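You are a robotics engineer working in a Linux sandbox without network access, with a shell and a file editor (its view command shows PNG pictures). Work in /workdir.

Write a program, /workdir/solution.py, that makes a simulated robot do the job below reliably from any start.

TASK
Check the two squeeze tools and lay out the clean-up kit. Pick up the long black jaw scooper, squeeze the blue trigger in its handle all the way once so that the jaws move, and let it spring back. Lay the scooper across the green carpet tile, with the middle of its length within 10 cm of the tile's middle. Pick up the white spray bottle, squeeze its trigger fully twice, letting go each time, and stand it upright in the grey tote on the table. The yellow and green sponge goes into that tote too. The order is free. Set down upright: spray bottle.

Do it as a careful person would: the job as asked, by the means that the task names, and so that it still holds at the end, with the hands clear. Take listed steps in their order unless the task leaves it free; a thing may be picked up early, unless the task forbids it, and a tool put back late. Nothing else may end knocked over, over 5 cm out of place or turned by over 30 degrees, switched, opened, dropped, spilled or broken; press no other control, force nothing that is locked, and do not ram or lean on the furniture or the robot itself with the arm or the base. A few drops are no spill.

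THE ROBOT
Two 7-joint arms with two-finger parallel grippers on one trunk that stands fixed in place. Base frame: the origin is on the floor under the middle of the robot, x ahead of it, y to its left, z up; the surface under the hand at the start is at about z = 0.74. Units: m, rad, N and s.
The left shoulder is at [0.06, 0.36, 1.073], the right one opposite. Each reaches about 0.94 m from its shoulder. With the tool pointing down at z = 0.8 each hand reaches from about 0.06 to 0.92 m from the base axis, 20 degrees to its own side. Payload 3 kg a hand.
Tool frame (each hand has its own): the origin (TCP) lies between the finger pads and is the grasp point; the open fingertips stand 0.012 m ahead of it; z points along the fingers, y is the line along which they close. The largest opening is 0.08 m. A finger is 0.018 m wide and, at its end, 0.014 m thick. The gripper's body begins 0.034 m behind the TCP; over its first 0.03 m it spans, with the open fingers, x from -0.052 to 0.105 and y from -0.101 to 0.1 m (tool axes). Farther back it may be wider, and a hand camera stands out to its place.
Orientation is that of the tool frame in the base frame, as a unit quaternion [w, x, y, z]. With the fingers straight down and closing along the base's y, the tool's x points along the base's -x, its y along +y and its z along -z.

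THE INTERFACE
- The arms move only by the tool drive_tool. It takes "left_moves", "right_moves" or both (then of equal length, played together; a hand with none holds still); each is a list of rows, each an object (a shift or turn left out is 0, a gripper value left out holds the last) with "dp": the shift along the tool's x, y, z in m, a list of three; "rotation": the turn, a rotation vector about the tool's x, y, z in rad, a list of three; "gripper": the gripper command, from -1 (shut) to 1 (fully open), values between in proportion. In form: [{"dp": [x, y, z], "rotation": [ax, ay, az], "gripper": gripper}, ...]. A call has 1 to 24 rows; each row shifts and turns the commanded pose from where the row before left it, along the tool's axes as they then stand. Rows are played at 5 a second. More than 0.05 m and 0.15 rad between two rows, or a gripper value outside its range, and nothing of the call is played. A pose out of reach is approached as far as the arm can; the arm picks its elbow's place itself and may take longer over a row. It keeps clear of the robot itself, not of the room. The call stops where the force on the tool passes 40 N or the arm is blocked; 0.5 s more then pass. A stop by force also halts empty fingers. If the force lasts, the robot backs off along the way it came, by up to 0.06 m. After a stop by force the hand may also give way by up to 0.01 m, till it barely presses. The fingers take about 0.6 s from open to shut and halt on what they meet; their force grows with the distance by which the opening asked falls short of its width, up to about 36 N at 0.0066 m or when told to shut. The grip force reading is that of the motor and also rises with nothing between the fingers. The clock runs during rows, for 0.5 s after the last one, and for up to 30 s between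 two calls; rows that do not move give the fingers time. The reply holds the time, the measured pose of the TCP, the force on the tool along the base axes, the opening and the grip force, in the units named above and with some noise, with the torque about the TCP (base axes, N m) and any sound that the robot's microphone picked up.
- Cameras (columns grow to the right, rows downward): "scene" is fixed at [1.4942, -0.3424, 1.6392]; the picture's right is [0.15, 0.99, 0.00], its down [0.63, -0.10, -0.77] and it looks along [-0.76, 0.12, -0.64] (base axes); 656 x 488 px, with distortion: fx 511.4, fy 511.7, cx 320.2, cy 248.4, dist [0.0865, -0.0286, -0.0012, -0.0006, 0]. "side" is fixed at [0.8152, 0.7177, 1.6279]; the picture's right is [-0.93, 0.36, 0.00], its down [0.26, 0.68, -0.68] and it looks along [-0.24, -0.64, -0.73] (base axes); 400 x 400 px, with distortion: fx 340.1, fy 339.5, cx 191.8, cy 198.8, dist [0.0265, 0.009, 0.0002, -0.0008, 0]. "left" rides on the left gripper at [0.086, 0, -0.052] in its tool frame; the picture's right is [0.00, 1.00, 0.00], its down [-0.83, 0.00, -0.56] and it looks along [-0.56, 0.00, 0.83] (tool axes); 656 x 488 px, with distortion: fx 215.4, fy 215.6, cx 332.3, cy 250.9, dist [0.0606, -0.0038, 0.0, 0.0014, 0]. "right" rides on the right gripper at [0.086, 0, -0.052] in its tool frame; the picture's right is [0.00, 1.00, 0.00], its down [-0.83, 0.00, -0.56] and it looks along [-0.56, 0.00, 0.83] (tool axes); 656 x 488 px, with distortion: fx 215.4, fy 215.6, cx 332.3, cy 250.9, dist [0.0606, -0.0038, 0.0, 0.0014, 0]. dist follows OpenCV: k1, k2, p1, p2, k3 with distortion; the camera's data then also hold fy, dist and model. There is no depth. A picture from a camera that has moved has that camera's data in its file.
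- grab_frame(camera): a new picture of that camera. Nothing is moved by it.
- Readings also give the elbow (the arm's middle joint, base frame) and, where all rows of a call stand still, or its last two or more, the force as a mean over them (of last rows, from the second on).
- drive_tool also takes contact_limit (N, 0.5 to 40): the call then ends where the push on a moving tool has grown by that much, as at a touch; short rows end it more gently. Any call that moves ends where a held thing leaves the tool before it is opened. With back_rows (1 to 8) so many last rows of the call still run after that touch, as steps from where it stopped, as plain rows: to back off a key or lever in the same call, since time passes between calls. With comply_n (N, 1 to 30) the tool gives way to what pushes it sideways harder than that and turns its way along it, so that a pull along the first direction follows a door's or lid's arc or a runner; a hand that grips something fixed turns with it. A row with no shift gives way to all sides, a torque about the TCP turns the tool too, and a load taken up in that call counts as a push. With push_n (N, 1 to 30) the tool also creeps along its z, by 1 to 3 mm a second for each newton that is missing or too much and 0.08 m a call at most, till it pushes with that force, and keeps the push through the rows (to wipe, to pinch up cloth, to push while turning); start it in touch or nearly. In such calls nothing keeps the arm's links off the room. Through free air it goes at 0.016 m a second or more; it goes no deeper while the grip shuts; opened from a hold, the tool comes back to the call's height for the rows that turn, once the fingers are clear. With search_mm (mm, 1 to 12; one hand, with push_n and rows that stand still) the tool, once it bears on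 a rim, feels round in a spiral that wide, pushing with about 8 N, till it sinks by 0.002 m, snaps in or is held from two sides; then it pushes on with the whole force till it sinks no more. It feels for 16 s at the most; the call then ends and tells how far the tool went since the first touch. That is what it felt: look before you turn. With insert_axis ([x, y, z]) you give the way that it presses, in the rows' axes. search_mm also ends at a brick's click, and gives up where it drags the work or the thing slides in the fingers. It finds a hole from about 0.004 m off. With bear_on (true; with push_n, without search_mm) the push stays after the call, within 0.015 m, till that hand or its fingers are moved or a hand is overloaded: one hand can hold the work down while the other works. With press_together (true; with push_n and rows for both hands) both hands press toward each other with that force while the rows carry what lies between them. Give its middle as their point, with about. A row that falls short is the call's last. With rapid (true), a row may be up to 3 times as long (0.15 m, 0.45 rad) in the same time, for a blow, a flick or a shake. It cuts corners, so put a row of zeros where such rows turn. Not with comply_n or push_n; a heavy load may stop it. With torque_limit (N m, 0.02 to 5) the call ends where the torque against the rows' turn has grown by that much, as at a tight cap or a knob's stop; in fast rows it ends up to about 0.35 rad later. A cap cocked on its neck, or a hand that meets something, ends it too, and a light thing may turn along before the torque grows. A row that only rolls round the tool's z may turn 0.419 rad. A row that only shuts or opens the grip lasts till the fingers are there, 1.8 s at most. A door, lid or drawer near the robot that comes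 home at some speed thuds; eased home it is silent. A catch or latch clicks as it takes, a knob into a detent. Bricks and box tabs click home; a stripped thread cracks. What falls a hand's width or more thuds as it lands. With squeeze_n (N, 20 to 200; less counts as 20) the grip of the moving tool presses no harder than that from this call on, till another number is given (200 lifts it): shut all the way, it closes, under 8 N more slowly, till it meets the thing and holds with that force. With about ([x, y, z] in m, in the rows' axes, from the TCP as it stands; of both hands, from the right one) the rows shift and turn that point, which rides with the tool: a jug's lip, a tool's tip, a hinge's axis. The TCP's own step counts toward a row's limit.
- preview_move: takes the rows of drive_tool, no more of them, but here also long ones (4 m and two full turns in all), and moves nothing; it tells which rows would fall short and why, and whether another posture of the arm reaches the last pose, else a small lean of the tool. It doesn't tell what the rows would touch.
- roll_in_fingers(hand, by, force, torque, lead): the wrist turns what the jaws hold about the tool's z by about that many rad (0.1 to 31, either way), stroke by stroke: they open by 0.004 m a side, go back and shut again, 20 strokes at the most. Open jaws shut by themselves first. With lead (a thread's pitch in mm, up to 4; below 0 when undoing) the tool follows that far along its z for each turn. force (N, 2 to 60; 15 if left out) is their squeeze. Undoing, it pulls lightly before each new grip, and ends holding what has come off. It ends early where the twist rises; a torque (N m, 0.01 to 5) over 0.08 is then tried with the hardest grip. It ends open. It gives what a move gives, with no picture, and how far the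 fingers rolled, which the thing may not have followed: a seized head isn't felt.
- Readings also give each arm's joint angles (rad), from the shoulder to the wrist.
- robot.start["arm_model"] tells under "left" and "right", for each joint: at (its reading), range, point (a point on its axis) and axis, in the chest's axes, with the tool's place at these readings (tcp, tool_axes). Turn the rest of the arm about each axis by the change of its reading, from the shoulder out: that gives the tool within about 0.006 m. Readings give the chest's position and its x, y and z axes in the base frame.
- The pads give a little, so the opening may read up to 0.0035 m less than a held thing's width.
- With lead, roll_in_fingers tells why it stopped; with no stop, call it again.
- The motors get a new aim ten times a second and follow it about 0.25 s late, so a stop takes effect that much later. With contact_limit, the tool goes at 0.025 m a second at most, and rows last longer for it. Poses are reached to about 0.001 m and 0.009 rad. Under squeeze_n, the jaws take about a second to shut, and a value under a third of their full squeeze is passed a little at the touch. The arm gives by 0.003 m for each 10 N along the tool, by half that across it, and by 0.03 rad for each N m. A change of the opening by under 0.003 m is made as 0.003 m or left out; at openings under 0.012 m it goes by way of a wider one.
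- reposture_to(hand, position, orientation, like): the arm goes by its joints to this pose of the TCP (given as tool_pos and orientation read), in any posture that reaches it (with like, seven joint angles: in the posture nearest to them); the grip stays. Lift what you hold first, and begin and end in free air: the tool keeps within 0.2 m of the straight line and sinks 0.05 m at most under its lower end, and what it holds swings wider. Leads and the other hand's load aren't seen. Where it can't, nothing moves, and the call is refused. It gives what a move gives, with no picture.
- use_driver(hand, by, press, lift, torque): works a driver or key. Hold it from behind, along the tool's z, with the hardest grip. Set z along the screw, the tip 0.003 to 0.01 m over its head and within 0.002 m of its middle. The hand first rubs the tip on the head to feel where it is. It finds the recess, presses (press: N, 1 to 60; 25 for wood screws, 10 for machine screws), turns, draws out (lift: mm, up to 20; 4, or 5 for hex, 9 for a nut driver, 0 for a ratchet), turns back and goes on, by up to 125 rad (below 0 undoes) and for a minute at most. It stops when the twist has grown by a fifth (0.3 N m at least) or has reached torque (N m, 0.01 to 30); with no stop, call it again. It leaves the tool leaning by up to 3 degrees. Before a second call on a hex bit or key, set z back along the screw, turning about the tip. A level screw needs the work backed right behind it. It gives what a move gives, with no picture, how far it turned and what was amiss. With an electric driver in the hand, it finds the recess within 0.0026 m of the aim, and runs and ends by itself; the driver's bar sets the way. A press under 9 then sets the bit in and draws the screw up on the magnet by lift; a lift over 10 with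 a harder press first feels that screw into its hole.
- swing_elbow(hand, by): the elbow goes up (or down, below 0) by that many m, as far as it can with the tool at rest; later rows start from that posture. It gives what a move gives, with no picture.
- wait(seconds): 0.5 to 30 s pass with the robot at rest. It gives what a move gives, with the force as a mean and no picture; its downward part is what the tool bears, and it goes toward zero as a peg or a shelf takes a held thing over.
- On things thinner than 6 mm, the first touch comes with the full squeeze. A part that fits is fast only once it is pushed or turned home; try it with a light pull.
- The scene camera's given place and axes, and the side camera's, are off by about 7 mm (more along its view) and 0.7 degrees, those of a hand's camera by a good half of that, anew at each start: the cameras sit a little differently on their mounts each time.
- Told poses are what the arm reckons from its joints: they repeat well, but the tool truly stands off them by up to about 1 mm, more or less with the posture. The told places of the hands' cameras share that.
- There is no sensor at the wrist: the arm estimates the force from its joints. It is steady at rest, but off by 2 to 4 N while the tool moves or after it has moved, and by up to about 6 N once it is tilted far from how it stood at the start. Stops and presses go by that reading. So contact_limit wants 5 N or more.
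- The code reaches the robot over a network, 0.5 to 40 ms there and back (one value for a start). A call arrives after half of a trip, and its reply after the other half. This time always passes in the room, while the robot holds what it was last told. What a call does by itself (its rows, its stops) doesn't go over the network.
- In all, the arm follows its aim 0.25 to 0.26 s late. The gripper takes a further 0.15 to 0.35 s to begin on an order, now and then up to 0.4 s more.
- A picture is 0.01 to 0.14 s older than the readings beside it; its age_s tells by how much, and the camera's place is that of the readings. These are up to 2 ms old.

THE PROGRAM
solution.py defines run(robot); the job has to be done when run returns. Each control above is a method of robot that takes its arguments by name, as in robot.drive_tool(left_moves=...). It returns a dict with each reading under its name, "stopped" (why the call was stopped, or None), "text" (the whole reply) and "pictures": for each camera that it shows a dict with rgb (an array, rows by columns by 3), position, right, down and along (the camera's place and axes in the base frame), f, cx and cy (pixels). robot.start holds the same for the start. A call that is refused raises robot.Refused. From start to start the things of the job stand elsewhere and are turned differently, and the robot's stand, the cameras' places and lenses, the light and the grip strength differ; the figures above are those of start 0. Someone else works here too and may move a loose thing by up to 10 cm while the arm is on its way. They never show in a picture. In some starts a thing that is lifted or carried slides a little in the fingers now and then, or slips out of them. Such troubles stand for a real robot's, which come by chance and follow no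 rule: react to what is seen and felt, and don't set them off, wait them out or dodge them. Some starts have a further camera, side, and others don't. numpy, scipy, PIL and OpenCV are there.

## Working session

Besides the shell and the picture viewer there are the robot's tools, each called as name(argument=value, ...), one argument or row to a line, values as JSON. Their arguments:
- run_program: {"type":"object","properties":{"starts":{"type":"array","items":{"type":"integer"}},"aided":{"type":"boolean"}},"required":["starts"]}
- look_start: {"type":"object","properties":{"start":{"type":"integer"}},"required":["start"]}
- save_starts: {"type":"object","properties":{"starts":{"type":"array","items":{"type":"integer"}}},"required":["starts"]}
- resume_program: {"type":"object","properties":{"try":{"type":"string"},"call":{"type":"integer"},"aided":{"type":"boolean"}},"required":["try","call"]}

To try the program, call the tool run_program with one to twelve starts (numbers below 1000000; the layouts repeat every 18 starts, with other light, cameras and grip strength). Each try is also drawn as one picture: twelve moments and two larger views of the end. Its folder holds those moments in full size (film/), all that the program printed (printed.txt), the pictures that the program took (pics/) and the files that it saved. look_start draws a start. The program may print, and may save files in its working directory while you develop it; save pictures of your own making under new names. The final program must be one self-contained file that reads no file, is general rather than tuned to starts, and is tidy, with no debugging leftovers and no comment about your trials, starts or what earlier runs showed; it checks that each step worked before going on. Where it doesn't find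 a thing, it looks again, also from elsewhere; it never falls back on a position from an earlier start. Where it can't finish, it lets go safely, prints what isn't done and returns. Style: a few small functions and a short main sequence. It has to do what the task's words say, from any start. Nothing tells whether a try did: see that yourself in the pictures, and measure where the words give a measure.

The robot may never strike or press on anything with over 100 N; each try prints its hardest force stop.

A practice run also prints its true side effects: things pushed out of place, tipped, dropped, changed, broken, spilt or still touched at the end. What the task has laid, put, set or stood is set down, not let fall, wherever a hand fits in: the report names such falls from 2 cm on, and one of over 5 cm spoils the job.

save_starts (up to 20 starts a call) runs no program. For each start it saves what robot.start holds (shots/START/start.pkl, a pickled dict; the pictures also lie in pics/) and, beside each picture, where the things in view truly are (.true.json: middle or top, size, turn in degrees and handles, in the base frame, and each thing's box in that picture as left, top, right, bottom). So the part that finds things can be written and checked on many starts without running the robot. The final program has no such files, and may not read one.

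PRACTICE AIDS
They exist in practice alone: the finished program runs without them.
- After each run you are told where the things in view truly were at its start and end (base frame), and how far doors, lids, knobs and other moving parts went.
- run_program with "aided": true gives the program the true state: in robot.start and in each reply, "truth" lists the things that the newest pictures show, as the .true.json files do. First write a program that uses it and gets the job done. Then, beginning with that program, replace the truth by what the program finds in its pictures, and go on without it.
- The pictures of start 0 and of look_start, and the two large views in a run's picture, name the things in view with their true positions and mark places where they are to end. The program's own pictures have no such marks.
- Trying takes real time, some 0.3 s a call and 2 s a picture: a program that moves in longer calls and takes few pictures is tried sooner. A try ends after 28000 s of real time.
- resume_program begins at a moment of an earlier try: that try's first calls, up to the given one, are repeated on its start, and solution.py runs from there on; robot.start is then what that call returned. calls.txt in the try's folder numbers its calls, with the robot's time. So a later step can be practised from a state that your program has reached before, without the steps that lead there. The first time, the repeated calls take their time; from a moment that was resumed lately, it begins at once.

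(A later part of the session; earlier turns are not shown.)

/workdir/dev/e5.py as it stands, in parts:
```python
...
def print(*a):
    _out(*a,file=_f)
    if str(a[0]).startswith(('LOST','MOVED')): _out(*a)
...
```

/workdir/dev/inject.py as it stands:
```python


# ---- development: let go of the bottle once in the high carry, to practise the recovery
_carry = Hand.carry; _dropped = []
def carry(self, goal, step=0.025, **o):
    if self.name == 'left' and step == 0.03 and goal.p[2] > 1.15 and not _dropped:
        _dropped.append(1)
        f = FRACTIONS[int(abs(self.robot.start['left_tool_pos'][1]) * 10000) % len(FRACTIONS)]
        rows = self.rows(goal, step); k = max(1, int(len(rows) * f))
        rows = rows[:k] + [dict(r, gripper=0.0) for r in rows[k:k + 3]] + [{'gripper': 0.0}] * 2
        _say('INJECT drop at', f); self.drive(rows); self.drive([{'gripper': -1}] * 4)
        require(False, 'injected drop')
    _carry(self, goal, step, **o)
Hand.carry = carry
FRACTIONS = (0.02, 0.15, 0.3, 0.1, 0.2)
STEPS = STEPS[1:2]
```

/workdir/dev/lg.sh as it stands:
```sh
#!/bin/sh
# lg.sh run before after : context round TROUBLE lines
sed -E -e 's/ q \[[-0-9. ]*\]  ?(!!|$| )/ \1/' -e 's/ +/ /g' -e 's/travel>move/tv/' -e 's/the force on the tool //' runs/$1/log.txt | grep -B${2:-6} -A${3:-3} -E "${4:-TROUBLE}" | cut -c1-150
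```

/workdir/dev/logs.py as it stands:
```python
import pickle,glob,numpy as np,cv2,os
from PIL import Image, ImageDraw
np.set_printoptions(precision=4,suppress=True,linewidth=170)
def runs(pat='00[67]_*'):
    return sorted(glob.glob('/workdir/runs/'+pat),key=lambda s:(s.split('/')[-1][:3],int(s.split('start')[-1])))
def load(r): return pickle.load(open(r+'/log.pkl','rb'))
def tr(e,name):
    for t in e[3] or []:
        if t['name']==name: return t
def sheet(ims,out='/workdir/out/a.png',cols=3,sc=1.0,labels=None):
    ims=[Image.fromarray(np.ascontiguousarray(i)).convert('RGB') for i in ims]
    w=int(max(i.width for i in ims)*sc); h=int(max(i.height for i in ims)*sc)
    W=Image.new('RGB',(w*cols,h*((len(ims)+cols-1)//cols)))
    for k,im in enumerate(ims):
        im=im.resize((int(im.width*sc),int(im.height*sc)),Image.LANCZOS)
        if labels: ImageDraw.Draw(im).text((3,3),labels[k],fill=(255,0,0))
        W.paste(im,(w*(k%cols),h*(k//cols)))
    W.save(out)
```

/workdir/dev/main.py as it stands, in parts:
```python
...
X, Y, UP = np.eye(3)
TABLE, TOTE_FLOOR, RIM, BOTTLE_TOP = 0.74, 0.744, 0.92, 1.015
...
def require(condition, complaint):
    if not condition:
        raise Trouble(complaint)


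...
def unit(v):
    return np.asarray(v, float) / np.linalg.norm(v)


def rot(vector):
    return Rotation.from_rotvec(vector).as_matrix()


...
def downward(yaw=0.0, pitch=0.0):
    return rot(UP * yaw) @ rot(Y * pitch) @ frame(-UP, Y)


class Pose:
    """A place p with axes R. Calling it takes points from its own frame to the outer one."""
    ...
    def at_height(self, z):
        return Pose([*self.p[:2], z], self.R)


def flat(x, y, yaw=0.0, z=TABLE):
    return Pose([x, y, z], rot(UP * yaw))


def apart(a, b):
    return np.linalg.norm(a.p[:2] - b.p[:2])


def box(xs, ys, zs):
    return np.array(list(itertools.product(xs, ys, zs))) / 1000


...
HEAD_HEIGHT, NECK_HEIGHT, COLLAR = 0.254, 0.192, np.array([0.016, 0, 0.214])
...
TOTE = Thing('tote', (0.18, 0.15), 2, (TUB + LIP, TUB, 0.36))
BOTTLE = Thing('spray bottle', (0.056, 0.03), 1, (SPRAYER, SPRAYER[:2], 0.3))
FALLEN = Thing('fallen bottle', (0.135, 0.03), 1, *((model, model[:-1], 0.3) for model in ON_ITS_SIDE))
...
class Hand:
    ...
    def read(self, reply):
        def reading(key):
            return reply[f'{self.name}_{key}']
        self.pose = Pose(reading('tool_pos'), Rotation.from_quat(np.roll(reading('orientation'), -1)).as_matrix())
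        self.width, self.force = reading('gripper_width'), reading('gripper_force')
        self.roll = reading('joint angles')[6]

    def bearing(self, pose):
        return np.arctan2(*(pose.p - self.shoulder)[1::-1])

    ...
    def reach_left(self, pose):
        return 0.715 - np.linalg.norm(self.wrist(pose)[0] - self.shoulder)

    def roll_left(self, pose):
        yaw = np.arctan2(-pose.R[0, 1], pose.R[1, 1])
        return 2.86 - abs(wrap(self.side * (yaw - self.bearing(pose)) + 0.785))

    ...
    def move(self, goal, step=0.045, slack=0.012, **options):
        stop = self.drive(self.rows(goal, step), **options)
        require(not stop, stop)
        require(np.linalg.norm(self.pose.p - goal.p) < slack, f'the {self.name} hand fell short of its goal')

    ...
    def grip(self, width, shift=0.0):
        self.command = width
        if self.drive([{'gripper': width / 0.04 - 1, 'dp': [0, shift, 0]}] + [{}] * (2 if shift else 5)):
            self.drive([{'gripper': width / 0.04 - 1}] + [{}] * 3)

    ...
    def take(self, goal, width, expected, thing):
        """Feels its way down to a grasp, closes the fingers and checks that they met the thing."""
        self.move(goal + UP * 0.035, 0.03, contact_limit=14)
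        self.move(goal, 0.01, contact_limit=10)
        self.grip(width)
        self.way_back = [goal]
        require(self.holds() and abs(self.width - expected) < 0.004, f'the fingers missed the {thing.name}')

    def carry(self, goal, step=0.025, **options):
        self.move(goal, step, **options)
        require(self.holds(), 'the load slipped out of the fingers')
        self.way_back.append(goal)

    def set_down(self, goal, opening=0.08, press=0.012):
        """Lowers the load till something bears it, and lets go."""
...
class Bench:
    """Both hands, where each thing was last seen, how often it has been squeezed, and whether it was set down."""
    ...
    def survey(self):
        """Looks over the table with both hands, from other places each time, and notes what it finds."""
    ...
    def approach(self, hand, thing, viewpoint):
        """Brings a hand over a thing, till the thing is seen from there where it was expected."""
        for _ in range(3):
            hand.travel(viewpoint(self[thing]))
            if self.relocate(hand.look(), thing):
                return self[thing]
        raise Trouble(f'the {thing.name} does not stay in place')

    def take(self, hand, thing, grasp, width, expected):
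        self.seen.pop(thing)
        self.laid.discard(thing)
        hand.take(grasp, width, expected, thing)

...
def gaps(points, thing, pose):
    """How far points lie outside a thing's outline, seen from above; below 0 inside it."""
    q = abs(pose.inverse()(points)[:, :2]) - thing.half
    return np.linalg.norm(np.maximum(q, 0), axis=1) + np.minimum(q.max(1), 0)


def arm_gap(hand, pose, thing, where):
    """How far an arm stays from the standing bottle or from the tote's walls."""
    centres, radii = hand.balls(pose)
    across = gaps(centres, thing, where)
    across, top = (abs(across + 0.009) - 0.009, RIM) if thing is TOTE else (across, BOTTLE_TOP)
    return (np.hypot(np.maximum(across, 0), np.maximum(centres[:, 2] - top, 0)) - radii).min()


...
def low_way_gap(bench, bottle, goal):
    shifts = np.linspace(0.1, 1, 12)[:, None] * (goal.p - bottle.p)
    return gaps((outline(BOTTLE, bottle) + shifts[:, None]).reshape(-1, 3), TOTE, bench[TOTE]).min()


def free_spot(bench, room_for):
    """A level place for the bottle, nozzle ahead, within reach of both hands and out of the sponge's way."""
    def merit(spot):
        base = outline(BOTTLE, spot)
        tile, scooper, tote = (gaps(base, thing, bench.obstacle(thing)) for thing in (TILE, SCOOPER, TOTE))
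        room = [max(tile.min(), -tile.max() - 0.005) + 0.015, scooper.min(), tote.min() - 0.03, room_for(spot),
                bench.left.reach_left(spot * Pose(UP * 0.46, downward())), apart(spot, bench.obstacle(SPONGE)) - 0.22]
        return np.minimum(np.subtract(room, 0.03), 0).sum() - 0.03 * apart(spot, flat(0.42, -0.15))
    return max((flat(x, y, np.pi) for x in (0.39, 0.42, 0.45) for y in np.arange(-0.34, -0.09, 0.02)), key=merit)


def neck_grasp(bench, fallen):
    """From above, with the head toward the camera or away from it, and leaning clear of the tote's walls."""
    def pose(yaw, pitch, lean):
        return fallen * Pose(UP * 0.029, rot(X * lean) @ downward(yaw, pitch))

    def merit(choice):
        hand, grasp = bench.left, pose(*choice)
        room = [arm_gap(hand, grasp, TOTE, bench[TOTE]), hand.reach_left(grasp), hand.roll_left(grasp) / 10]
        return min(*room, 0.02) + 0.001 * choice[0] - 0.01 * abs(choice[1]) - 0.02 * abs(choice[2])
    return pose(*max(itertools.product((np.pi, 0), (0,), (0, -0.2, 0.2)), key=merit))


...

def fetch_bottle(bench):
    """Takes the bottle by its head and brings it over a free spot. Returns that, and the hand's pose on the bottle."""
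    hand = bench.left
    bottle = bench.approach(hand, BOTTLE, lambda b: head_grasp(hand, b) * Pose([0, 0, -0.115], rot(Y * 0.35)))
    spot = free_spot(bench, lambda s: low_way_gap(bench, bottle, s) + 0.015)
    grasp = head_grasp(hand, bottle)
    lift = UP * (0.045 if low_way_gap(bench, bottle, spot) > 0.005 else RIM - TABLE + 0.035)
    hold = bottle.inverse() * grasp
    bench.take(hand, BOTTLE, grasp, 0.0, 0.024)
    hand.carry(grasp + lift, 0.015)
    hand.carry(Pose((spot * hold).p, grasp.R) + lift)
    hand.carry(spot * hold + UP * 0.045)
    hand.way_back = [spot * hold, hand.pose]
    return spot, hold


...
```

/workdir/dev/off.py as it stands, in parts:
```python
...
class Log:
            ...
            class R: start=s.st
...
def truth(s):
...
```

View /workdir/out/a.png

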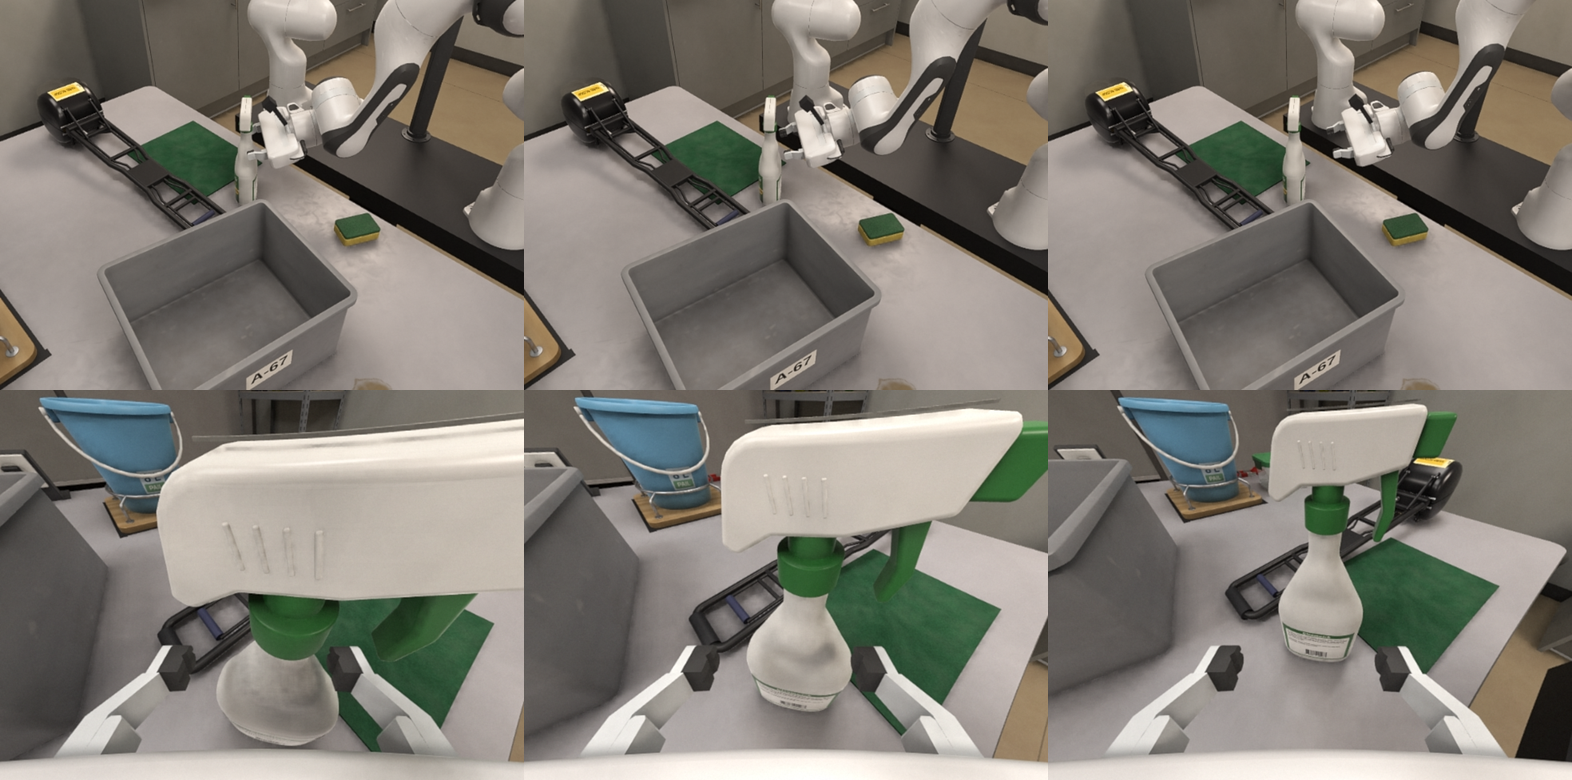

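```bash
cd /workdir/dev && python - <<'E'
s=open('main.py').read()
a=s.index('def neck_grasp'); b=s.index('def fetch_bottle')
s=s[:a]+'''def neck_grasp(bench, hand, fallen):
    """How a hand gets at the lying bottle's neck from above, and the room that it has there."""
    def pose(yaw, pitch, lean):
        return fallen * Pose(UP * 0.029, rot(X * lean) @ downward(yaw, pitch))

    def room(grasp):
        return min(arm_gap(hand, grasp, TOTE, bench[TOTE]), hand.reach_left(grasp) + 0.005, hand.roll_left(grasp) / 10)

    def merit(choice):
        return min(room(pose(*choice)), 0.02) + 0.001 * choice[0] - 0.01 * choice[1] - 0.02 * abs(choice[2])
    grasp = pose(*max(itertools.product((np.pi, 0), (0, 0.2), (0, -0.2, 0.2, -0.35, 0.35)), key=merit))
    return grasp, room(grasp)


def raise_bottle(bench):
    """Stands a fallen bottle up again. Held by the neck, it tips till its head bears on the gripper."""
    hand = max((bench.left, bench.right), key=lambda h: min(neck_grasp(bench, h, bench[FALLEN])[1], 0.01))
    require(neck_grasp(bench, hand, bench[FALLEN])[1] > -0.005, 'no hand can get at the fallen bottle')
    for height in (0.3, 0.18):
        fallen = bench.approach(hand, FALLEN, lambda f: neck_grasp(bench, hand, f)[0] + UP * height)
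    grasp = neck_grasp(bench, hand, fallen)[0]
    toward = np.sign(grasp.R[:, 0] @ fallen.R[:, 0])

    def over(spot, height, turn=1.25 + 0.1 * toward):
        heading = hand.bearing(spot) + 0.3 * hand.side + np.pi * (toward > 0)
        return Pose([*spot.p[:2], height], downward(heading, toward * turn))
    spot = free_spot(bench, lambda s: min(np.linalg.norm(s.p - hand.shoulder) - 0.62,
                                          arm_gap(hand, over(s, TABLE + NECK_HEIGHT), TOTE, bench[TOTE])))
    hand.grip(0.046)
    bench.take(hand, FALLEN, grasp, 0.0, 0.029)
    for pose in (grasp.at_height(1.06), over(spot, 1.06, 0), over(spot, 1.06)):
        hand.carry(pose, slack=0.04)
    hand.set_down(over(spot, TABLE + NECK_HEIGHT), opening=0.043)
    for opening in (0.055, 0.08):
        hand.move(hand.pose + UP * -0.005)
        hand.grip(opening)
    hand.move(hand.pose + UP * -0.005)
    hand.move(hand.pose + unit(hand.pose.R[:, 2] * [1, 1, 0]) * -0.08, 0.01)
    bench.survey()


'''+s[b:]
s=s.replace("for y in np.arange(-0.34, -0.09, 0.02)), key=merit)","for y in np.arange(-0.34, 0.25, 0.02)), key=merit)")
open('main.py','w').write(s)
E
cat > t_neck.py <<'E'
from off import *
import types
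rng=np.random.default_rng(0); res=Counter(); pts=[]
for s in range(18):
    st=pickle.load(open(f'/workdir/shots/{s}/start.pkl','rb')); b=Bench(types.SimpleNamespace(start=st)); b.seen=truth(s)
    for k in range(14):
        f=flat(rng.uniform(.3,.85),rng.uniform(-.4,.3),rng.uniform(-3.14,3.14))
        o=f(box(np.linspace(-192,78,9),(-40,40),(0,))); g=gaps(o,TOTE,b[TOTE])
        if g.min()<0 and g.max()>-.015: continue
        r=[neck_grasp(b,h,f)[1] for h in (b.left,b.right)]; res['in' if g.max()<0 else 'out', 'L' if r[0]>0 else 'R' if r[1]>0 else 'none']+=1
    for h in (b.left,b.right):
        def over(spot): return Pose([*spot.p[:2],.932],downward(h.bearing(spot)+.3*h.side+np.pi,1.35))
        sp=free_spot(b,lambda s_: min(np.linalg.norm(s_.p-h.shoulder)-.62,arm_gap(h,over(s_),TOTE,b[TOTE]))); print(s,h.name,sp.p[:2],round(arm_gap(h,over(sp),TOTE,b[TOTE]),3),end='  ')
    print(free_spot(b,lambda s_: low_way_gap(b,b[BOTTLE],s_)+.015).p[:2])
print(res)
E
python t_neck.py
```

```text
0 left [ 0.42 -0.16] 0.195  0 right [0.45 0.04] 0.182  [ 0.42 -0.16]
1 left [ 0.42 -0.16] 0.108  1 right [0.45 0.24] 0.083  [ 0.42 -0.16]
2 left [ 0.42 -0.16] 0.233  2 right [0.45 0.04] 0.221  [ 0.42 -0.16]
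3 left [ 0.42 -0.16] 0.215  3 right [0.45 0.04] 0.207  [ 0.42 -0.16]
4 left [ 0.42 -0.16] 0.103  4 right [ 0.45 -0.08] 0.134  [ 0.42 -0.16]
5 left [ 0.39 -0.16] 0.034  5 right [ 0.45 -0.12] 0.037  [ 0.42 -0.18]
6 left [ 0.42 -0.14] 0.133  6 right [0.45 0.04] 0.133  [ 0.42 -0.14]
7 left [ 0.42 -0.16] 0.211  7 right [ 0.45 -0.02] 0.233  [ 0.42 -0.16]
8 left [ 0.42 -0.12] 0.12  8 right [0.42 0.08] 0.125  [ 0.42 -0.12]
9 left [ 0.42 -0.16] 0.118  9 right [0.39 0.06] 0.145  [ 0.42 -0.16]
10 left [ 0.42 -0.16] 0.127  10 right [0.42 0.08] 0.109  [ 0.42 -0.16]
11 left [ 0.42 -0.1 ] 0.184  11 right [0.45 0.  ] 0.198  [ 0.42 -0.1 ]
12 left [ 0.42 -0.16] 0.094  12 right [0.39 0.1 ] 0.092  [ 0.42 -0.16]
13 left [ 0.42 -0.16] 0.051  13 right [0.39 0.1 ] 0.072  [ 0.42 -0.16]
14 left [ 0.42 -0.16] 0.172  14 right [0.45 0.04] 0.162  [ 0.42 -0.16]
15 left [ 0.42 -0.16] 0.135  15 right [0.45 0.04] 0.125  [ 0.42 -0.16]
16 left [ 0.42 -0.22] 0.129  16 right [0.39 0.24] 0.13  [ 0.42 -0.22]
17 left [ 0.42 -0.16] 0.1  17 right [ 0.45 -0.02] 0.12  [ 0.42 -0.16]
Counter({('out', 'L'): 112, ('out', 'R'): 28, ('out', 'none'): 1, ('in', 'none'): 1})
```

```bash
cd /workdir/dev && python - <<'E'
s=open('main.py').read()
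s=s.replace('''def free_spot(bench, room_for):
    """A level place for the bottle, nozzle ahead, within reach of both hands and out of the sponge's way."""''','''def free_spot(bench, room_for, aside=-0.16):
    """A level place for the bottle, nozzle ahead, within reach of both hands and out of the sponge's way."""''')
s=s.replace("0.03 * apart(spot, flat(0.42, -0.15))","0.03 * apart(spot, flat(0.42, aside))")
s=s.replace("for y in np.arange(-0.34, 0.25, 0.02)), key=merit)","for y in aside + np.arange(-9, 4) / 50), key=merit)")
s=s.replace('''    spot = free_spot(bench, lambda s: min(np.linalg.norm(s.p - hand.shoulder) - 0.62,
                                          arm_gap(hand, over(s, TABLE + NECK_HEIGHT), TOTE, bench[TOTE])))
''','''    spot = free_spot(bench, lambda s: arm_gap(hand, over(s, TABLE + NECK_HEIGHT), TOTE, bench[TOTE]), -0.16 * hand.side)
''')
open('main.py','w').write(s)
E
sed -i 's/^FRACTIONS.*/FRACTIONS = (0.15, 0.3, 0.22, 0.4)/; s/^STEPS = .*/STEPS = STEPS[1:2]; TRIES = 3/' inject.py; cat main.py harness.py inject.py > ../solution.py
```

```text
(no output)
```

run_program(
  starts=[0,1,5,7,8,9],
)

```text
start 0: the program ran to its end; ended at 423 s after 229 calls; force stops 0; side effects: spray tipped; spray was dropped, not set down; picture: runs/016_start0/film.png
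truly, at the start (base frame, m): sponge middle [0.563, 0.385, 0.756]; grey tote middle [0.815, 0.101, 0.83], turned -174.0 degrees; jaw scooper middle [0.685, -0.443, 0.782], turned 2.0 degrees; scooper trigger middle [0.686, -0.464, 0.784], slid to -0.0 (shut 0.0, open 0.034); carpet tile middle [0.457, -0.558, 0.742], turned -94.0 degrees; spray bottle middle [0.493, 0.131, 0.875], turned 14.0 degrees; spray bottle trigger middle [0.457, 0.123, 0.965], turned to -0.0 degrees (shut 0.0, open 20.0); rack box top [0.815, 0.101, 0.744], turned -174.0 degrees
truly, at the end (base frame, m): sponge middle [0.563, 0.385, 0.756]; grey tote middle [0.815, 0.101, 0.83], turned -174.0 degrees; jaw scooper middle [0.684, -0.444, 0.782], turned 2.0 degrees; scooper trigger middle [0.685, -0.465, 0.784], slid to -0.0 (shut 0.0, open 0.034); carpet tile middle [0.457, -0.558, 0.742], turned -94.0 degrees; spray bottle middle [0.58, -0.273, 0.783], turned -110.0 degrees; spray bottle trigger middle [0.677, -0.27, 0.792], turned to -0.0 degrees (shut 0.0, open 20.0); rack box top [0.815, 0.101, 0.744], turned -174.0 degrees; bottle cap middle [0.628, 0.68, 0.955], turned -82.0 degrees; crumpled paper towel middle [0.458, 0.623, 0.787], its own corners [[0.404, 0.683, 0.741], [0.434, 0.558, 0.74], [0.551, 0.59, 0.766], [0.507, 0.693, 0.759]], 29% lying open; drink bottle middle [0.628, 0.68, 0.85], turned -82.0 degrees
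truly, parts that move: scooper trigger slides from 0 (shut) to 34 (open) mm: -0 at the start, -0 to -0 on the way, -0 at the end; spray bottle trigger turns from 0 (shut) to 20 (open) degrees: -0 at the start, -0 to 20 on the way, -0 at the end
Trouble: injected drop
Trouble: stopped in row 3 (right hand): the force on the tool changed by as much as was asked; the commanded pose now lies on the row's line, as far along as the tool got
Trouble: stopped in row 3 (right hand): the force on the tool changed by as much as was asked; the commanded pose now lies on the row's line, as far along as the tool got
Trouble: stopped in row 3 (right hand): the force on the tool changed by as much as was asked; the commanded pose now lies on the row's line, as far along as the tool got
Trouble: stopped in row 3 (right hand): the force on the tool changed by as much as was asked; the commanded pose now lies on the row's line, as far along as the tool got
Trouble: stopped in row 3 (right hand): the force on the tool changed by as much as was asked; the commanded pose now lies on the row's line, as far along as the tool got
NOT DONE: the spray bottle has been squeezed twice and stands in the tote

start 1: the program ran to its end; ended at 364 s after 234 calls; force stops 0; side effects: spray tipped; spray was dropped, not set down; spray bottle was let fall 26 cm into its place; picture: runs/016_start1/film.png
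truly, at the start (base frame, m): sponge middle [0.329, 0.117, 0.756]; grey tote middle [0.749, 0.112, 0.83], turned 168.0 degrees; jaw scooper middle [0.585, -0.393, 0.782], turned 2.0 degrees; scooper trigger middle [0.586, -0.414, 0.784], slid to -0.0 (shut 0.0, open 0.034); carpet tile middle [0.42, -0.4, 0.742], turned -90.0 degrees; spray bottle middle [0.464, -0.033, 0.875], turned -97.0 degrees; spray bottle trigger middle [0.469, 0.004, 0.965], turned to -0.0 degrees (shut 0.0, open 20.0); rack box top [0.749, 0.112, 0.744], turned 168.0 degrees
truly, at the end (base frame, m): sponge middle [0.331, 0.115, 0.76]; grey tote middle [0.749, 0.112, 0.83], turned 168.0 degrees; jaw scooper middle [0.585, -0.393, 0.782], turned 2.0 degrees; scooper trigger middle [0.586, -0.414, 0.784], slid to -0.0 (shut 0.0, open 0.034); carpet tile middle [0.42, -0.4, 0.742], turned -90.0 degrees; spray bottle middle [0.351, 0.104, 0.792], turned -135.0 degrees; spray bottle trigger middle [0.314, 0.192, 0.809], turned to -0.0 degrees (shut 0.0, open 20.0); rack box top [0.749, 0.112, 0.744], turned 168.0 degrees; bottle cap middle [0.528, 0.73, 0.955], turned -82.0 degrees; drink bottle middle [0.528, 0.73, 0.85], turned -82.0 degrees; front scooper jaw middle [0.598, -0.74, 0.864], turned to -0.0 degrees (shut 0.0, open 42.0); crumpled paper towel middle [0.358, 0.674, 0.787], its own corners [[0.304, 0.733, 0.741], [0.334, 0.608, 0.74], [0.451, 0.64, 0.766], [0.407, 0.743, 0.759]], 29% lying open
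truly, parts that move: scooper trigger slides from 0 (shut) to 34 (open) mm: -0 at the start, -0 to -0 on the way, -0 at the end; spray bottle trigger turns from 0 (shut) to 20 (open) degrees: -0 at the start, -0 to 20 on the way, -0 at the end; front scooper jaw turns from 0 (shut) to 42 (open) degrees: -0 at the start, -0 to -0 on the way, -0 at the end
Trouble: injected drop
Trouble: the fallen bottle is not where it seemed to be
Trouble: the fallen bottle is not where it seemed to be
Trouble: the fallen bottle is not where it seemed to be
Trouble: the fallen bottle is not where it seemed to be
Trouble: the fallen bottle is not where it seemed to be
NOT DONE: the spray bottle has been squeezed twice and stands in the tote

start 5: the program ran to its end; ended at 200 s after 102 calls; force stops 0; side effects: none; picture: runs/016_start5/film.png
truly, at the start (base frame, m): sponge middle [0.359, 0.425, 0.756]; grey tote middle [0.608, 0.123, 0.83], turned -2.0 degrees; jaw scooper middle [0.635, -0.393, 0.782], turned 2.0 degrees; scooper trigger middle [0.636, -0.414, 0.784], slid to -0.0 (shut 0.0, open 0.034); carpet tile middle [0.47, -0.4, 0.742], turned -90.0 degrees; spray bottle middle [0.322, 0.145, 0.875], turned 106.0 degrees; spray bottle trigger middle [0.332, 0.109, 0.965], turned to -0.0 degrees (shut 0.0, open 20.0); rack box top [0.608, 0.123, 0.744], turned -2.0 degrees
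truly, at the end (base frame, m): sponge middle [0.359, 0.425, 0.756]; grey tote middle [0.608, 0.123, 0.83], turned -2.0 degrees; jaw scooper middle [0.635, -0.393, 0.782], turned 2.0 degrees; scooper trigger middle [0.636, -0.414, 0.784], slid to -0.0 (shut 0.0, open 0.034); carpet tile middle [0.47, -0.4, 0.742], turned -90.0 degrees; spray bottle middle [0.543, 0.062, 0.879], turned 177.0 degrees; spray bottle trigger middle [0.579, 0.061, 0.969], turned to -0.0 degrees (shut 0.0, open 20.0); rack box top [0.608, 0.123, 0.744], turned -2.0 degrees; crumpled paper towel middle [0.408, 0.674, 0.787], its own corners [[0.354, 0.733, 0.741], [0.384, 0.608, 0.74], [0.501, 0.64, 0.766], [0.457, 0.743, 0.759]], 29% lying open; drink bottle middle [0.578, 0.73, 0.85], turned -82.0 degrees; front scooper jaw middle [0.648, -0.74, 0.864], turned to -0.0 degrees (shut 0.0, open 42.0)
truly, parts that move: scooper trigger slides from 0 (shut) to 34 (open) mm: -0 at the start, -0 to -0 on the way, -0 at the end; spray bottle trigger turns from 0 (shut) to 20 (open) degrees: -0 at the start, -0 to 20 on the way, -0 at the end; front scooper jaw turns from 0 (shut) to 42 (open) degrees: -0 at the start, -0 to -0 on the way, -0 at the end
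Trouble: injected drop
Done: the spray bottle has been squeezed twice and stands in the tote

start 7: the program ran to its end; ended at 465 s after 235 calls; force stops 0; side effects: none; picture: runs/016_start7/film.png
truly, at the start (base frame, m): sponge middle [0.33, 0.143, 0.756]; grey tote middle [0.83, 0.178, 0.83], turned -3.0 degrees; jaw scooper middle [0.585, -0.393, 0.782], turned 2.0 degrees; scooper trigger middle [0.586, -0.414, 0.784], slid to -0.0 (shut 0.0, open 0.034); carpet tile middle [0.42, -0.4, 0.742], turned -90.0 degrees; spray bottle middle [0.373, -0.006, 0.875], turned 72.0 degrees; spray bottle trigger middle [0.362, -0.041, 0.965], turned to -0.0 degrees (shut 0.0, open 20.0); rack box top [0.83, 0.178, 0.744], turned -3.0 degrees
truly, at the end (base frame, m): sponge middle [0.326, 0.159, 0.756]; grey tote middle [0.83, 0.178, 0.83], turned -3.0 degrees; jaw scooper middle [0.6, -0.41, 0.782], turned -1.0 degrees; scooper trigger middle [0.601, -0.431, 0.784], slid to -0.0 (shut 0.0, open 0.034); carpet tile middle [0.42, -0.4, 0.742], turned -90.0 degrees; spray bottle middle [0.759, 0.12, 0.879], turned 177.0 degrees; spray bottle trigger middle [0.796, 0.118, 0.969], turned to -0.0 degrees (shut 0.0, open 20.0); rack box top [0.83, 0.178, 0.744], turned -3.0 degrees; bottle cap middle [0.528, 0.73, 0.955], turned -82.0 degrees; drink bottle middle [0.528, 0.73, 0.85], turned -82.0 degrees; front scooper jaw middle [0.597, -0.758, 0.864], turned to -0.0 degrees (shut 0.0, open 42.0); crumpled paper towel middle [0.358, 0.674, 0.787], its own corners [[0.304, 0.733, 0.741], [0.334, 0.608, 0.74], [0.451, 0.64, 0.766], [0.407, 0.743, 0.759]], 29% lying open
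truly, parts that move: scooper trigger slides from 0 (shut) to 34 (open) mm: -0 at the start, -0 to -0 on the way, -0 at the end; spray bottle trigger turns from 0 (shut) to 20 (open) degrees: -0 at the start, -0 to 20 on the way, -0 at the end; front scooper jaw turns from 0 (shut) to 42 (open) degrees: -0 at the start, -0 to -0 on the way, -0 at the end
Trouble: stopped in row 5 (left hand): the held thing left the tool; the commanded pose is now the measured one
Trouble: the left hand fell short of its goal
Trouble: injected drop
Done: the spray bottle has been squeezed twice and stands in the tote

start 8: the program ran to its end; ended at 294 s after 149 calls; force stops 0; side effects: none; picture: runs/016_start8/film.png
truly, at the start (base frame, m): sponge middle [0.474, 0.357, 0.756]; grey tote middle [0.735, 0.189, 0.83], turned 80.0 degrees; jaw scooper middle [0.685, -0.343, 0.782], turned 2.0 degrees; scooper trigger middle [0.686, -0.364, 0.784], slid to -0.0 (shut 0.0, open 0.034); carpet tile middle [0.454, -0.341, 0.742], turned 85.0 degrees; spray bottle middle [0.444, 0.173, 0.875], turned -81.0 degrees; spray bottle trigger middle [0.438, 0.21, 0.965], turned to -0.0 degrees (shut 0.0, open 20.0); rack box top [0.735, 0.189, 0.744], turned 80.0 degrees
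truly, at the end (base frame, m): sponge middle [0.474, 0.357, 0.756]; grey tote middle [0.735, 0.189, 0.83], turned 80.0 degrees; jaw scooper middle [0.685, -0.343, 0.782], turned 2.0 degrees; scooper trigger middle [0.686, -0.364, 0.784], slid to -0.0 (shut 0.0, open 0.034); carpet tile middle [0.454, -0.341, 0.742], turned 85.0 degrees; spray bottle middle [0.674, 0.109, 0.879], turned 170.0 degrees; spray bottle trigger middle [0.71, 0.102, 0.969], turned to -0.0 degrees (shut 0.0, open 20.0); rack box top [0.735, 0.189, 0.744], turned 80.0 degrees; crumpled paper towel middle [0.458, 0.723, 0.787], its own corners [[0.404, 0.783, 0.741], [0.434, 0.658, 0.74], [0.551, 0.69, 0.766], [0.507, 0.793, 0.759]], 29% lying open
truly, parts that move: scooper trigger slides from 0 (shut) to 34 (open) mm: -0 at the start, -0 to -0 on the way, -0 at the end; spray bottle trigger turns from 0 (shut) to 20 (open) degrees: -0 at the start, -0 to 20 on the way, -0 at the end; front scooper jaw turns from 0 (shut) to 42 (open) degrees: -0 at the start, -0 to -0 on the way, -0 at the end
Trouble: injected drop
Done: the spray bottle has been squeezed twice and stands in the tote

start 9: the program ran to its end; ended at 277 s after 154 calls; force stops 0; side effects: spray tipped; spray on the floor; spray was dropped, not set down; picture: runs/016_start9/film.png
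truly, at the start (base frame, m): sponge middle [0.424, 0.308, 0.756]; grey tote middle [0.717, 0.088, 0.83], turned 21.0 degrees; jaw scooper middle [0.635, -0.443, 0.782], turned 2.0 degrees; scooper trigger middle [0.636, -0.464, 0.784], slid to -0.0 (shut 0.0, open 0.034); carpet tile middle [0.47, -0.45, 0.742], turned -90.0 degrees; spray bottle middle [0.404, -0.149, 0.875], turned -43.0 degrees; spray bottle trigger middle [0.377, -0.124, 0.965], turned to -0.0 degrees (shut 0.0, open 20.0); rack box top [0.717, 0.088, 0.744], turned 21.0 degrees
truly, at the end (base frame, m): sponge middle [0.424, 0.308, 0.756]; grey tote middle [0.718, 0.088, 0.83], turned 21.0 degrees; jaw scooper middle [0.635, -0.443, 0.782], turned 2.0 degrees; scooper trigger middle [0.636, -0.464, 0.784], slid to -0.0 (shut 0.0, open 0.034); carpet tile middle [0.47, -0.45, 0.742], turned -90.0 degrees; spray bottle middle [0.059, -0.403, 0.027], turned -165.0 degrees; spray bottle trigger middle [0.071, -0.306, 0.025], turned to -0.0 degrees (shut 0.0, open 20.0); rack box top [0.718, 0.088, 0.744], turned 21.0 degrees; bottle cap middle [0.578, 0.68, 0.955], turned -82.0 degrees; crumpled paper towel middle [0.408, 0.624, 0.787], its own corners [[0.354, 0.683, 0.741], [0.384, 0.558, 0.74], [0.501, 0.59, 0.766], [0.457, 0.693, 0.759]], 29% lying open; drink bottle middle [0.578, 0.68, 0.85], turned -82.0 degrees
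truly, parts that move: scooper trigger slides from 0 (shut) to 34 (open) mm: -0 at the start, -0 to -0 on the way, -0 at the end; spray bottle trigger turns from 0 (shut) to 20 (open) degrees: -0 at the start, -0 to 20 on the way, -0 at the end; front scooper jaw turns from 0 (shut) to 42 (open) degrees: -0 at the start, -0 to -0 on the way, -0 at the end
Trouble: injected drop
Trouble: the spray bottle is not to be seen
Trouble: the spray bottle is not to be seen
Trouble: the spray bottle is not to be seen
Trouble: the spray bottle is not to be seen
Trouble: the spray bottle is not to be seen
NOT DONE: the spray bottle has been squeezed twice and stands in the tote
```

```bash
cd /workdir; dev/lg.sh 016_start7 5 0 | cut -c1-135; dev/lg.sh 016_start7 0 0 'raise_bottle>(take|carry|set|move|grip)|find (fal|spray)' | grep -v '^--'| cut -c1-135; dev/lg.sh 016_start8 0 0 'raise_bottle>(take|carry|set|move|grip)|find (fal|spray)' | grep -v '^--'| cut -c1-135
```

```text
 93.2 #50 pic 9 right do_bottle>check_bottle>inspect_bottle>look
 93.2 fit xzY d [ 0.22 0. -0.635] rot [-0. -0.3 -0. ] q0.29
 95.2 #51 r do_bottle>check_bottle>move [ 0.435 -0.381 1.079] w0.0800 g0 F [ 0 -1 0] 
 96.0 #52 r do_bottle>check_bottle>tv [ 0.435 -0.38 1.089] w0.0800 g0 F [ 0 -2 0] 
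 97.2 #53 r do_bottle>check_bottle>tv [ 0.432 -0.42 1.117] w0.0800 g0 F [0 0 1] !! the held thing left the tool; the commanded pose 
 97.2 TROUBLE stopped in row 5 (left hand): the held thing left the tool; the commanded pose is now the measured one
--
 190.0 #99 l do_bottle>raise_bottle>grip [ 0.42 -0.161 0.926] w0.0545 g0 F [0 0 4] 
 190.7 #100 l do_bottle>raise_bottle>move [ 0.42 -0.161 0.921] w0.0545 g0 F [1 0 4] 
 192.9 #101 l do_bottle>raise_bottle>grip [ 0.42 -0.161 0.921] w0.0795 g0 F [1 0 4] 
 193.6 #102 l do_bottle>raise_bottle>move [ 0.42 -0.161 0.917] w0.0795 g0 F [0 1 4] 
 194.3 #103 l do_bottle>raise_bottle>move [ 0.42 -0.161 0.917] w0.0795 g0 F [0 1 4] 
 194.3 TROUBLE the left hand fell short of its goal
--
 264.8 #139 r do_bottle>check_bottle>tv [ 0.421 -0.55 1.2 ] w0.0800 g0 F [-1 0 0] 
 266.6 #140 l do_bottle>carry>carry>move [ 0.419 -0.159 1.207] w0.0241 g22 F [ 0 0 -9] 
 266.6 INJECT drop at 0.15
 268.5 #141 l do_bottle>carry [ 0.526 -0.063 1.207] w0.0400 g0 F [ 0 0 -1] thud
 270.2 #142 l do_bottle>carry [ 0.525 -0.064 1.208] w0.0000 g16 F [0 0 0] 
 270.2 TROUBLE injected drop
 33.8 find spray bottle [ 0.372 -0.004] 70 margin 0.14 q 0.44 other 0.24
 33.8 find fallen bottle [ 0.342 -0.504] -171 margin -0.15 q 0.15 other 0.13
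 43.8 find spray bottle [ 0.376 -0.002] 72 moved 0.004 margin 0.33 q 0.53 other 0.16
 139.7 find spray bottle [ 0.37 -0.335] 94 margin -0.16 q 0.14 other 0.10
 139.7 find fallen bottle [0.526 0.055] 62 margin 0.24 q 0.54 other 0.15
 148.9 find fallen bottle [0.529 0.051] 61 moved 0.005 margin 0.33 q 0.53 other 0.10
 152.1 find fallen bottle [0.529 0.052] 61 moved 0.001 margin 0.32 q 0.52 other 0.09
 154.6 #87 l do_bottle>raise_bottle>grip [0.528 0.051 0.949] w0.0455 g0 F [ 0 -1 1] 
 161.7 #88 l do_bottle>raise_bottle>take>take>move [0.529 0.052 0.804] w0.0455 g0 F [0 0 1] 
 163.7 #89 l do_bottle>raise_bottle>take>take>move [0.529 0.053 0.769] w0.0455 g0 F [ 1 -1 1] 
 165.8 #90 l do_bottle>raise_bottle>take>take>grip [0.529 0.053 0.769] w0.0307 g21 F [ 1 -1 1] 
 168.7 #91 l do_bottle>raise_bottle>carry>carry>move [0.529 0.053 1.06 ] w0.0307 g21 F [ 0 0 -7] 
 172.4 #92 l do_bottle>raise_bottle>carry>carry>move [ 0.419 -0.16 1.066] w0.0307 g21 F [ 0 1 -6] 
 177.4 #93 l do_bottle>raise_bottle>carry>carry>move [ 0.42 -0.16 1.06] w0.0307 g20 F [ 0 -1 -5] 
 181.8 #94 l do_bottle>raise_bottle>set_down>carry>carry>move [ 0.42 -0.16 0.962] w0.0307 g21 F [ 1 -1 -4] 
 184.1 #95 l do_bottle>raise_bottle>set_down [ 0.42 -0.16 0.931] w0.0307 g20 F [ 1 0 -2] !! changed by as much as was 
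 185.1 #96 l do_bottle>raise_bottle>set_down [ 0.42 -0.161 0.931] w0.0307 g21 F [ 0 0 -1] !! changed by as much as was 
 187.2 #97 l do_bottle>raise_bottle>set_down>grip [ 0.42 -0.161 0.931] w0.0426 g0 F [0 0 3] 
 187.9 #98 l do_bottle>raise_bottle>move [ 0.42 -0.161 0.926] w0.0426 g0 F [0 0 4] 
 190.0 #99 l do_bottle>raise_bottle>grip [ 0.42 -0.161 0.926] w0.0545 g0 F [0 0 4] 
 190.7 #100 l do_bottle>raise_bottle>move [ 0.42 -0.161 0.921] w0.0545 g0 F [1 0 4] 
 192.9 #101 l do_bottle>raise_bottle>grip [ 0.42 -0.161 0.921] w0.0795 g0 F [1 0 4] 
 193.6 #102 l do_bottle>raise_bottle>move [ 0.42 -0.161 0.917] w0.0795 g0 F [0 1 4] 
 194.3 #103 l do_bottle>raise_bottle>move [ 0.42 -0.161 0.917] w0.0795 g0 F [0 1 4] 
 225.8 find spray bottle [ 0.42 -0.18] 66 margin 0.17 q 0.47 other 0.17
 225.8 find fallen bottle [ 0.343 -0.299] 170 margin -0.16 q 0.14 other 0.14
 235.9 find spray bottle [ 0.423 -0.179] 66 moved 0.003 margin 0.18 q 0.38 other 0.25
 302.0 find spray bottle [ 0.361 -0.345] 92 margin -0.04 q 0.26 other 0.18
 302.0 find fallen bottle [0.236 0.03 ] -160 margin 0.14 q 0.44 other 0.15
 311.3 find fallen bottle [0.236 0.03 ] -165 moved 0.000 margin 0.19 q 0.39 other 0.16
 314.4 find fallen bottle [0.236 0.031] -166 moved 0.001 margin 0.04 q 0.24 other 0.12
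 316.9 #168 l do_bottle>raise_bottle>grip [0.236 0.03 0.949] w0.0461 g0 F [0 0 0] 
 323.3 #169 l do_bottle>raise_bottle>take>take>move [0.236 0.031 0.804] w0.0461 g0 F [1 1 1] 
 325.2 #170 l do_bottle>raise_bottle>take>take>move [0.235 0.031 0.769] w0.0461 g0 F [0 0 0] 
 327.3 #171 l do_bottle>raise_bottle>take>take>grip [0.235 0.031 0.769] w0.0299 g20 F [0 0 0] 
 330.4 #172 l do_bottle>raise_bottle>carry>carry>move [0.235 0.032 1.061] w0.0299 g21 F [ 0 0 -8] 
 335.9 #173 l do_bottle>raise_bottle>carry>carry>move [ 0.383 -0.123 1.062] w0.0299 g21 F [ 0 0 -8] 
 337.7 #174 l do_bottle>raise_bottle>carry>carry>move [ 0.42 -0.16 1.063] w0.0299 g21 F [-1 0 -9] 
 342.1 #175 l do_bottle>raise_bottle>carry>carry>move [ 0.421 -0.161 1.06 ] w0.0293 g21 F [ 1 0 -5] 
 346.5 #176 l do_bottle>raise_bottle>set_down>carry>carry>move [ 0.42 -0.161 0.961] w0.0290 g21 F [ 1 0 -3] 
 348.6 #177 l do_bottle>raise_bottle>set_down [ 0.42 -0.16 0.936] w0.0290 g21 F [-1 1 -2] !! changed by as much as was 
 349.6 #178 l do_bottle>raise_bottle>set_down [ 0.42 -0.161 0.937] w0.0290 g21 F [ 0 0 -1] !! changed by as much as was 
 351.7 #179 l do_bottle>raise_bottle>set_down>grip [ 0.42 -0.161 0.937] w0.0429 g0 F [0 0 3] 
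 352.4 #180 l do_bottle>raise_bottle>move [ 0.42 -0.161 0.931] w0.0429 g0 F [0 0 4] 
 354.6 #181 l do_bottle>raise_bottle>grip [ 0.42 -0.16 0.931] w0.0548 g0 F [0 0 4] 
 355.3 #182 l do_bottle>raise_bottle>move [ 0.42 -0.16 0.926] w0.0548 g0 F [0 0 4] 
 357.4 #183 l do_bottle>raise_bottle>grip [ 0.42 -0.16 0.926] w0.0800 g0 F [0 0 4] 
 358.1 #184 l do_bottle>raise_bottle>move [ 0.42 -0.16 0.922] w0.0800 g0 F [-1 0 4] 
 360.5 #185 l do_bottle>raise_bottle>move [ 0.357 -0.111 0.922] w0.0800 g0 F [ 1 -1 3] 
 398.8 find spray bottle [ 0.423 -0.163] -131 margin 0.16 q 0.46 other 0.14
 398.8 find fallen bottle [0.332 0.156] -178 margin -0.14 q 0.16 other 0.16
 409.1 find spray bottle [ 0.426 -0.164] -129 moved 0.003 margin 0.33 q 0.53 other 0.35
 457.0 find spray bottle [0.758 0.12 ] 177 moved 0.001 margin 0.32 q 0.52 other 0.11
 32.8 find spray bottle [0.446 0.17 ] -82 margin 0.15 q 0.45 other 0.15
 32.8 find fallen bottle [ 0.593 -0.468] 74 margin -0.14 q 0.16 other 0.12
 41.1 find spray bottle [0.444 0.172] -82 moved 0.002 margin 0.28 q 0.52 other 0.19
 131.4 find spray bottle [ 0.428 -0.398] -146 margin -0.08 q 0.22 other 0.18
 131.4 find fallen bottle [ 0.344 -0.35 ] -168 margin 0.22 q 0.52 other 0.18
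 144.2 find fallen bottle [ 0.342 -0.355] -170 moved 0.005 margin 0.23 q 0.43 other 0.13
 147.6 find fallen bottle [ 0.342 -0.356] -169 moved 0.000 margin 0.17 q 0.37 other 0.10
 150.1 #82 l do_bottle>raise_bottle>grip [ 0.342 -0.355 0.949] w0.0458 g0 F [0 0 0] 
 156.4 #83 l do_bottle>raise_bottle>take>take>move [ 0.343 -0.355 0.804] w0.0458 g0 F [1 0 0] 
 158.3 #84 l do_bottle>raise_bottle>take>take>move [ 0.341 -0.356 0.768] w0.0458 g0 F [0 1 0] 
 160.7 #85 l do_bottle>raise_bottle>take>take>grip [ 0.342 -0.355 0.768] w0.0302 g41 F [0 1 0] 
 163.6 #86 l do_bottle>raise_bottle>carry>carry>move [ 0.341 -0.355 1.06 ] w0.0302 g41 F [ 0 0 -9] 
 168.9 #87 l do_bottle>raise_bottle>carry>carry>move [ 0.406 -0.161 1.061] w0.0302 g41 F [ 0 0 -7] 
 170.4 #88 l do_bottle>raise_bottle>carry>carry>move [ 0.42 -0.121 1.062] w0.0302 g41 F [ 0 0 -9] 
 173.4 #89 l do_bottle>raise_bottle>carry>carry>move [ 0.42 -0.12 1.06] w0.0302 g41 F [ 0 3 -13] 
 177.8 #90 l do_bottle>raise_bottle>set_down>carry>carry>move [ 0.42 -0.12 0.961] w0.0299 g41 F [ 0 2 -12] 
 180.1 #91 l do_bottle>raise_bottle>set_down [ 0.421 -0.121 0.931] w0.0299 g42 F [-1 3 -9] !! changed by as much as was 
 181.0 #92 l do_bottle>raise_bottle>set_down [ 0.42 -0.121 0.931] w0.0299 g41 F [ -1 2 -10] !! changed by as much as was 
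 183.2 #93 l do_bottle>raise_bottle>set_down>grip [ 0.42 -0.121 0.931] w0.0429 g0 F [-2 2 -5] 
 183.8 #94 l do_bottle>raise_bottle>move [ 0.42 -0.12 0.926] w0.0429 g0 F [ 0 1 -4] 
 186.0 #95 l do_bottle>raise_bottle>grip [ 0.42 -0.12 0.926] w0.0551 g0 F [ 0 1 -4] 
 186.7 #96 l do_bottle>raise_bottle>move [ 0.42 -0.12 0.921] w0.0551 g0 F [ 0 2 -3] 
 188.8 #97 l do_bottle>raise_bottle>grip [ 0.419 -0.12 0.921] w0.0800 g0 F [-1 4 -4] 
 189.5 #98 l do_bottle>raise_bottle>move [ 0.42 -0.121 0.916] w0.0800 g0 F [ 0 2 -4] 
 191.8 #99 l do_bottle>raise_bottle>move [ 0.355 -0.074 0.917] w0.0800 g0 F [-1 2 -6] 
 228.1 find spray bottle [ 0.43 -0.126] -132 margin 0.15 q 0.45 other 0.15
 228.1 find fallen bottle [0.464 0.351] 49 margin -0.16 q 0.14 other 0.13
 238.8 find spray bottle [ 0.43 -0.126] -131 moved 0.000 margin 0.27 q 0.47 other 0.18
 285.6 find spray bottle [0.672 0.111] 169 moved 0.003 margin 0.27 q 0.48 other 0.13
```

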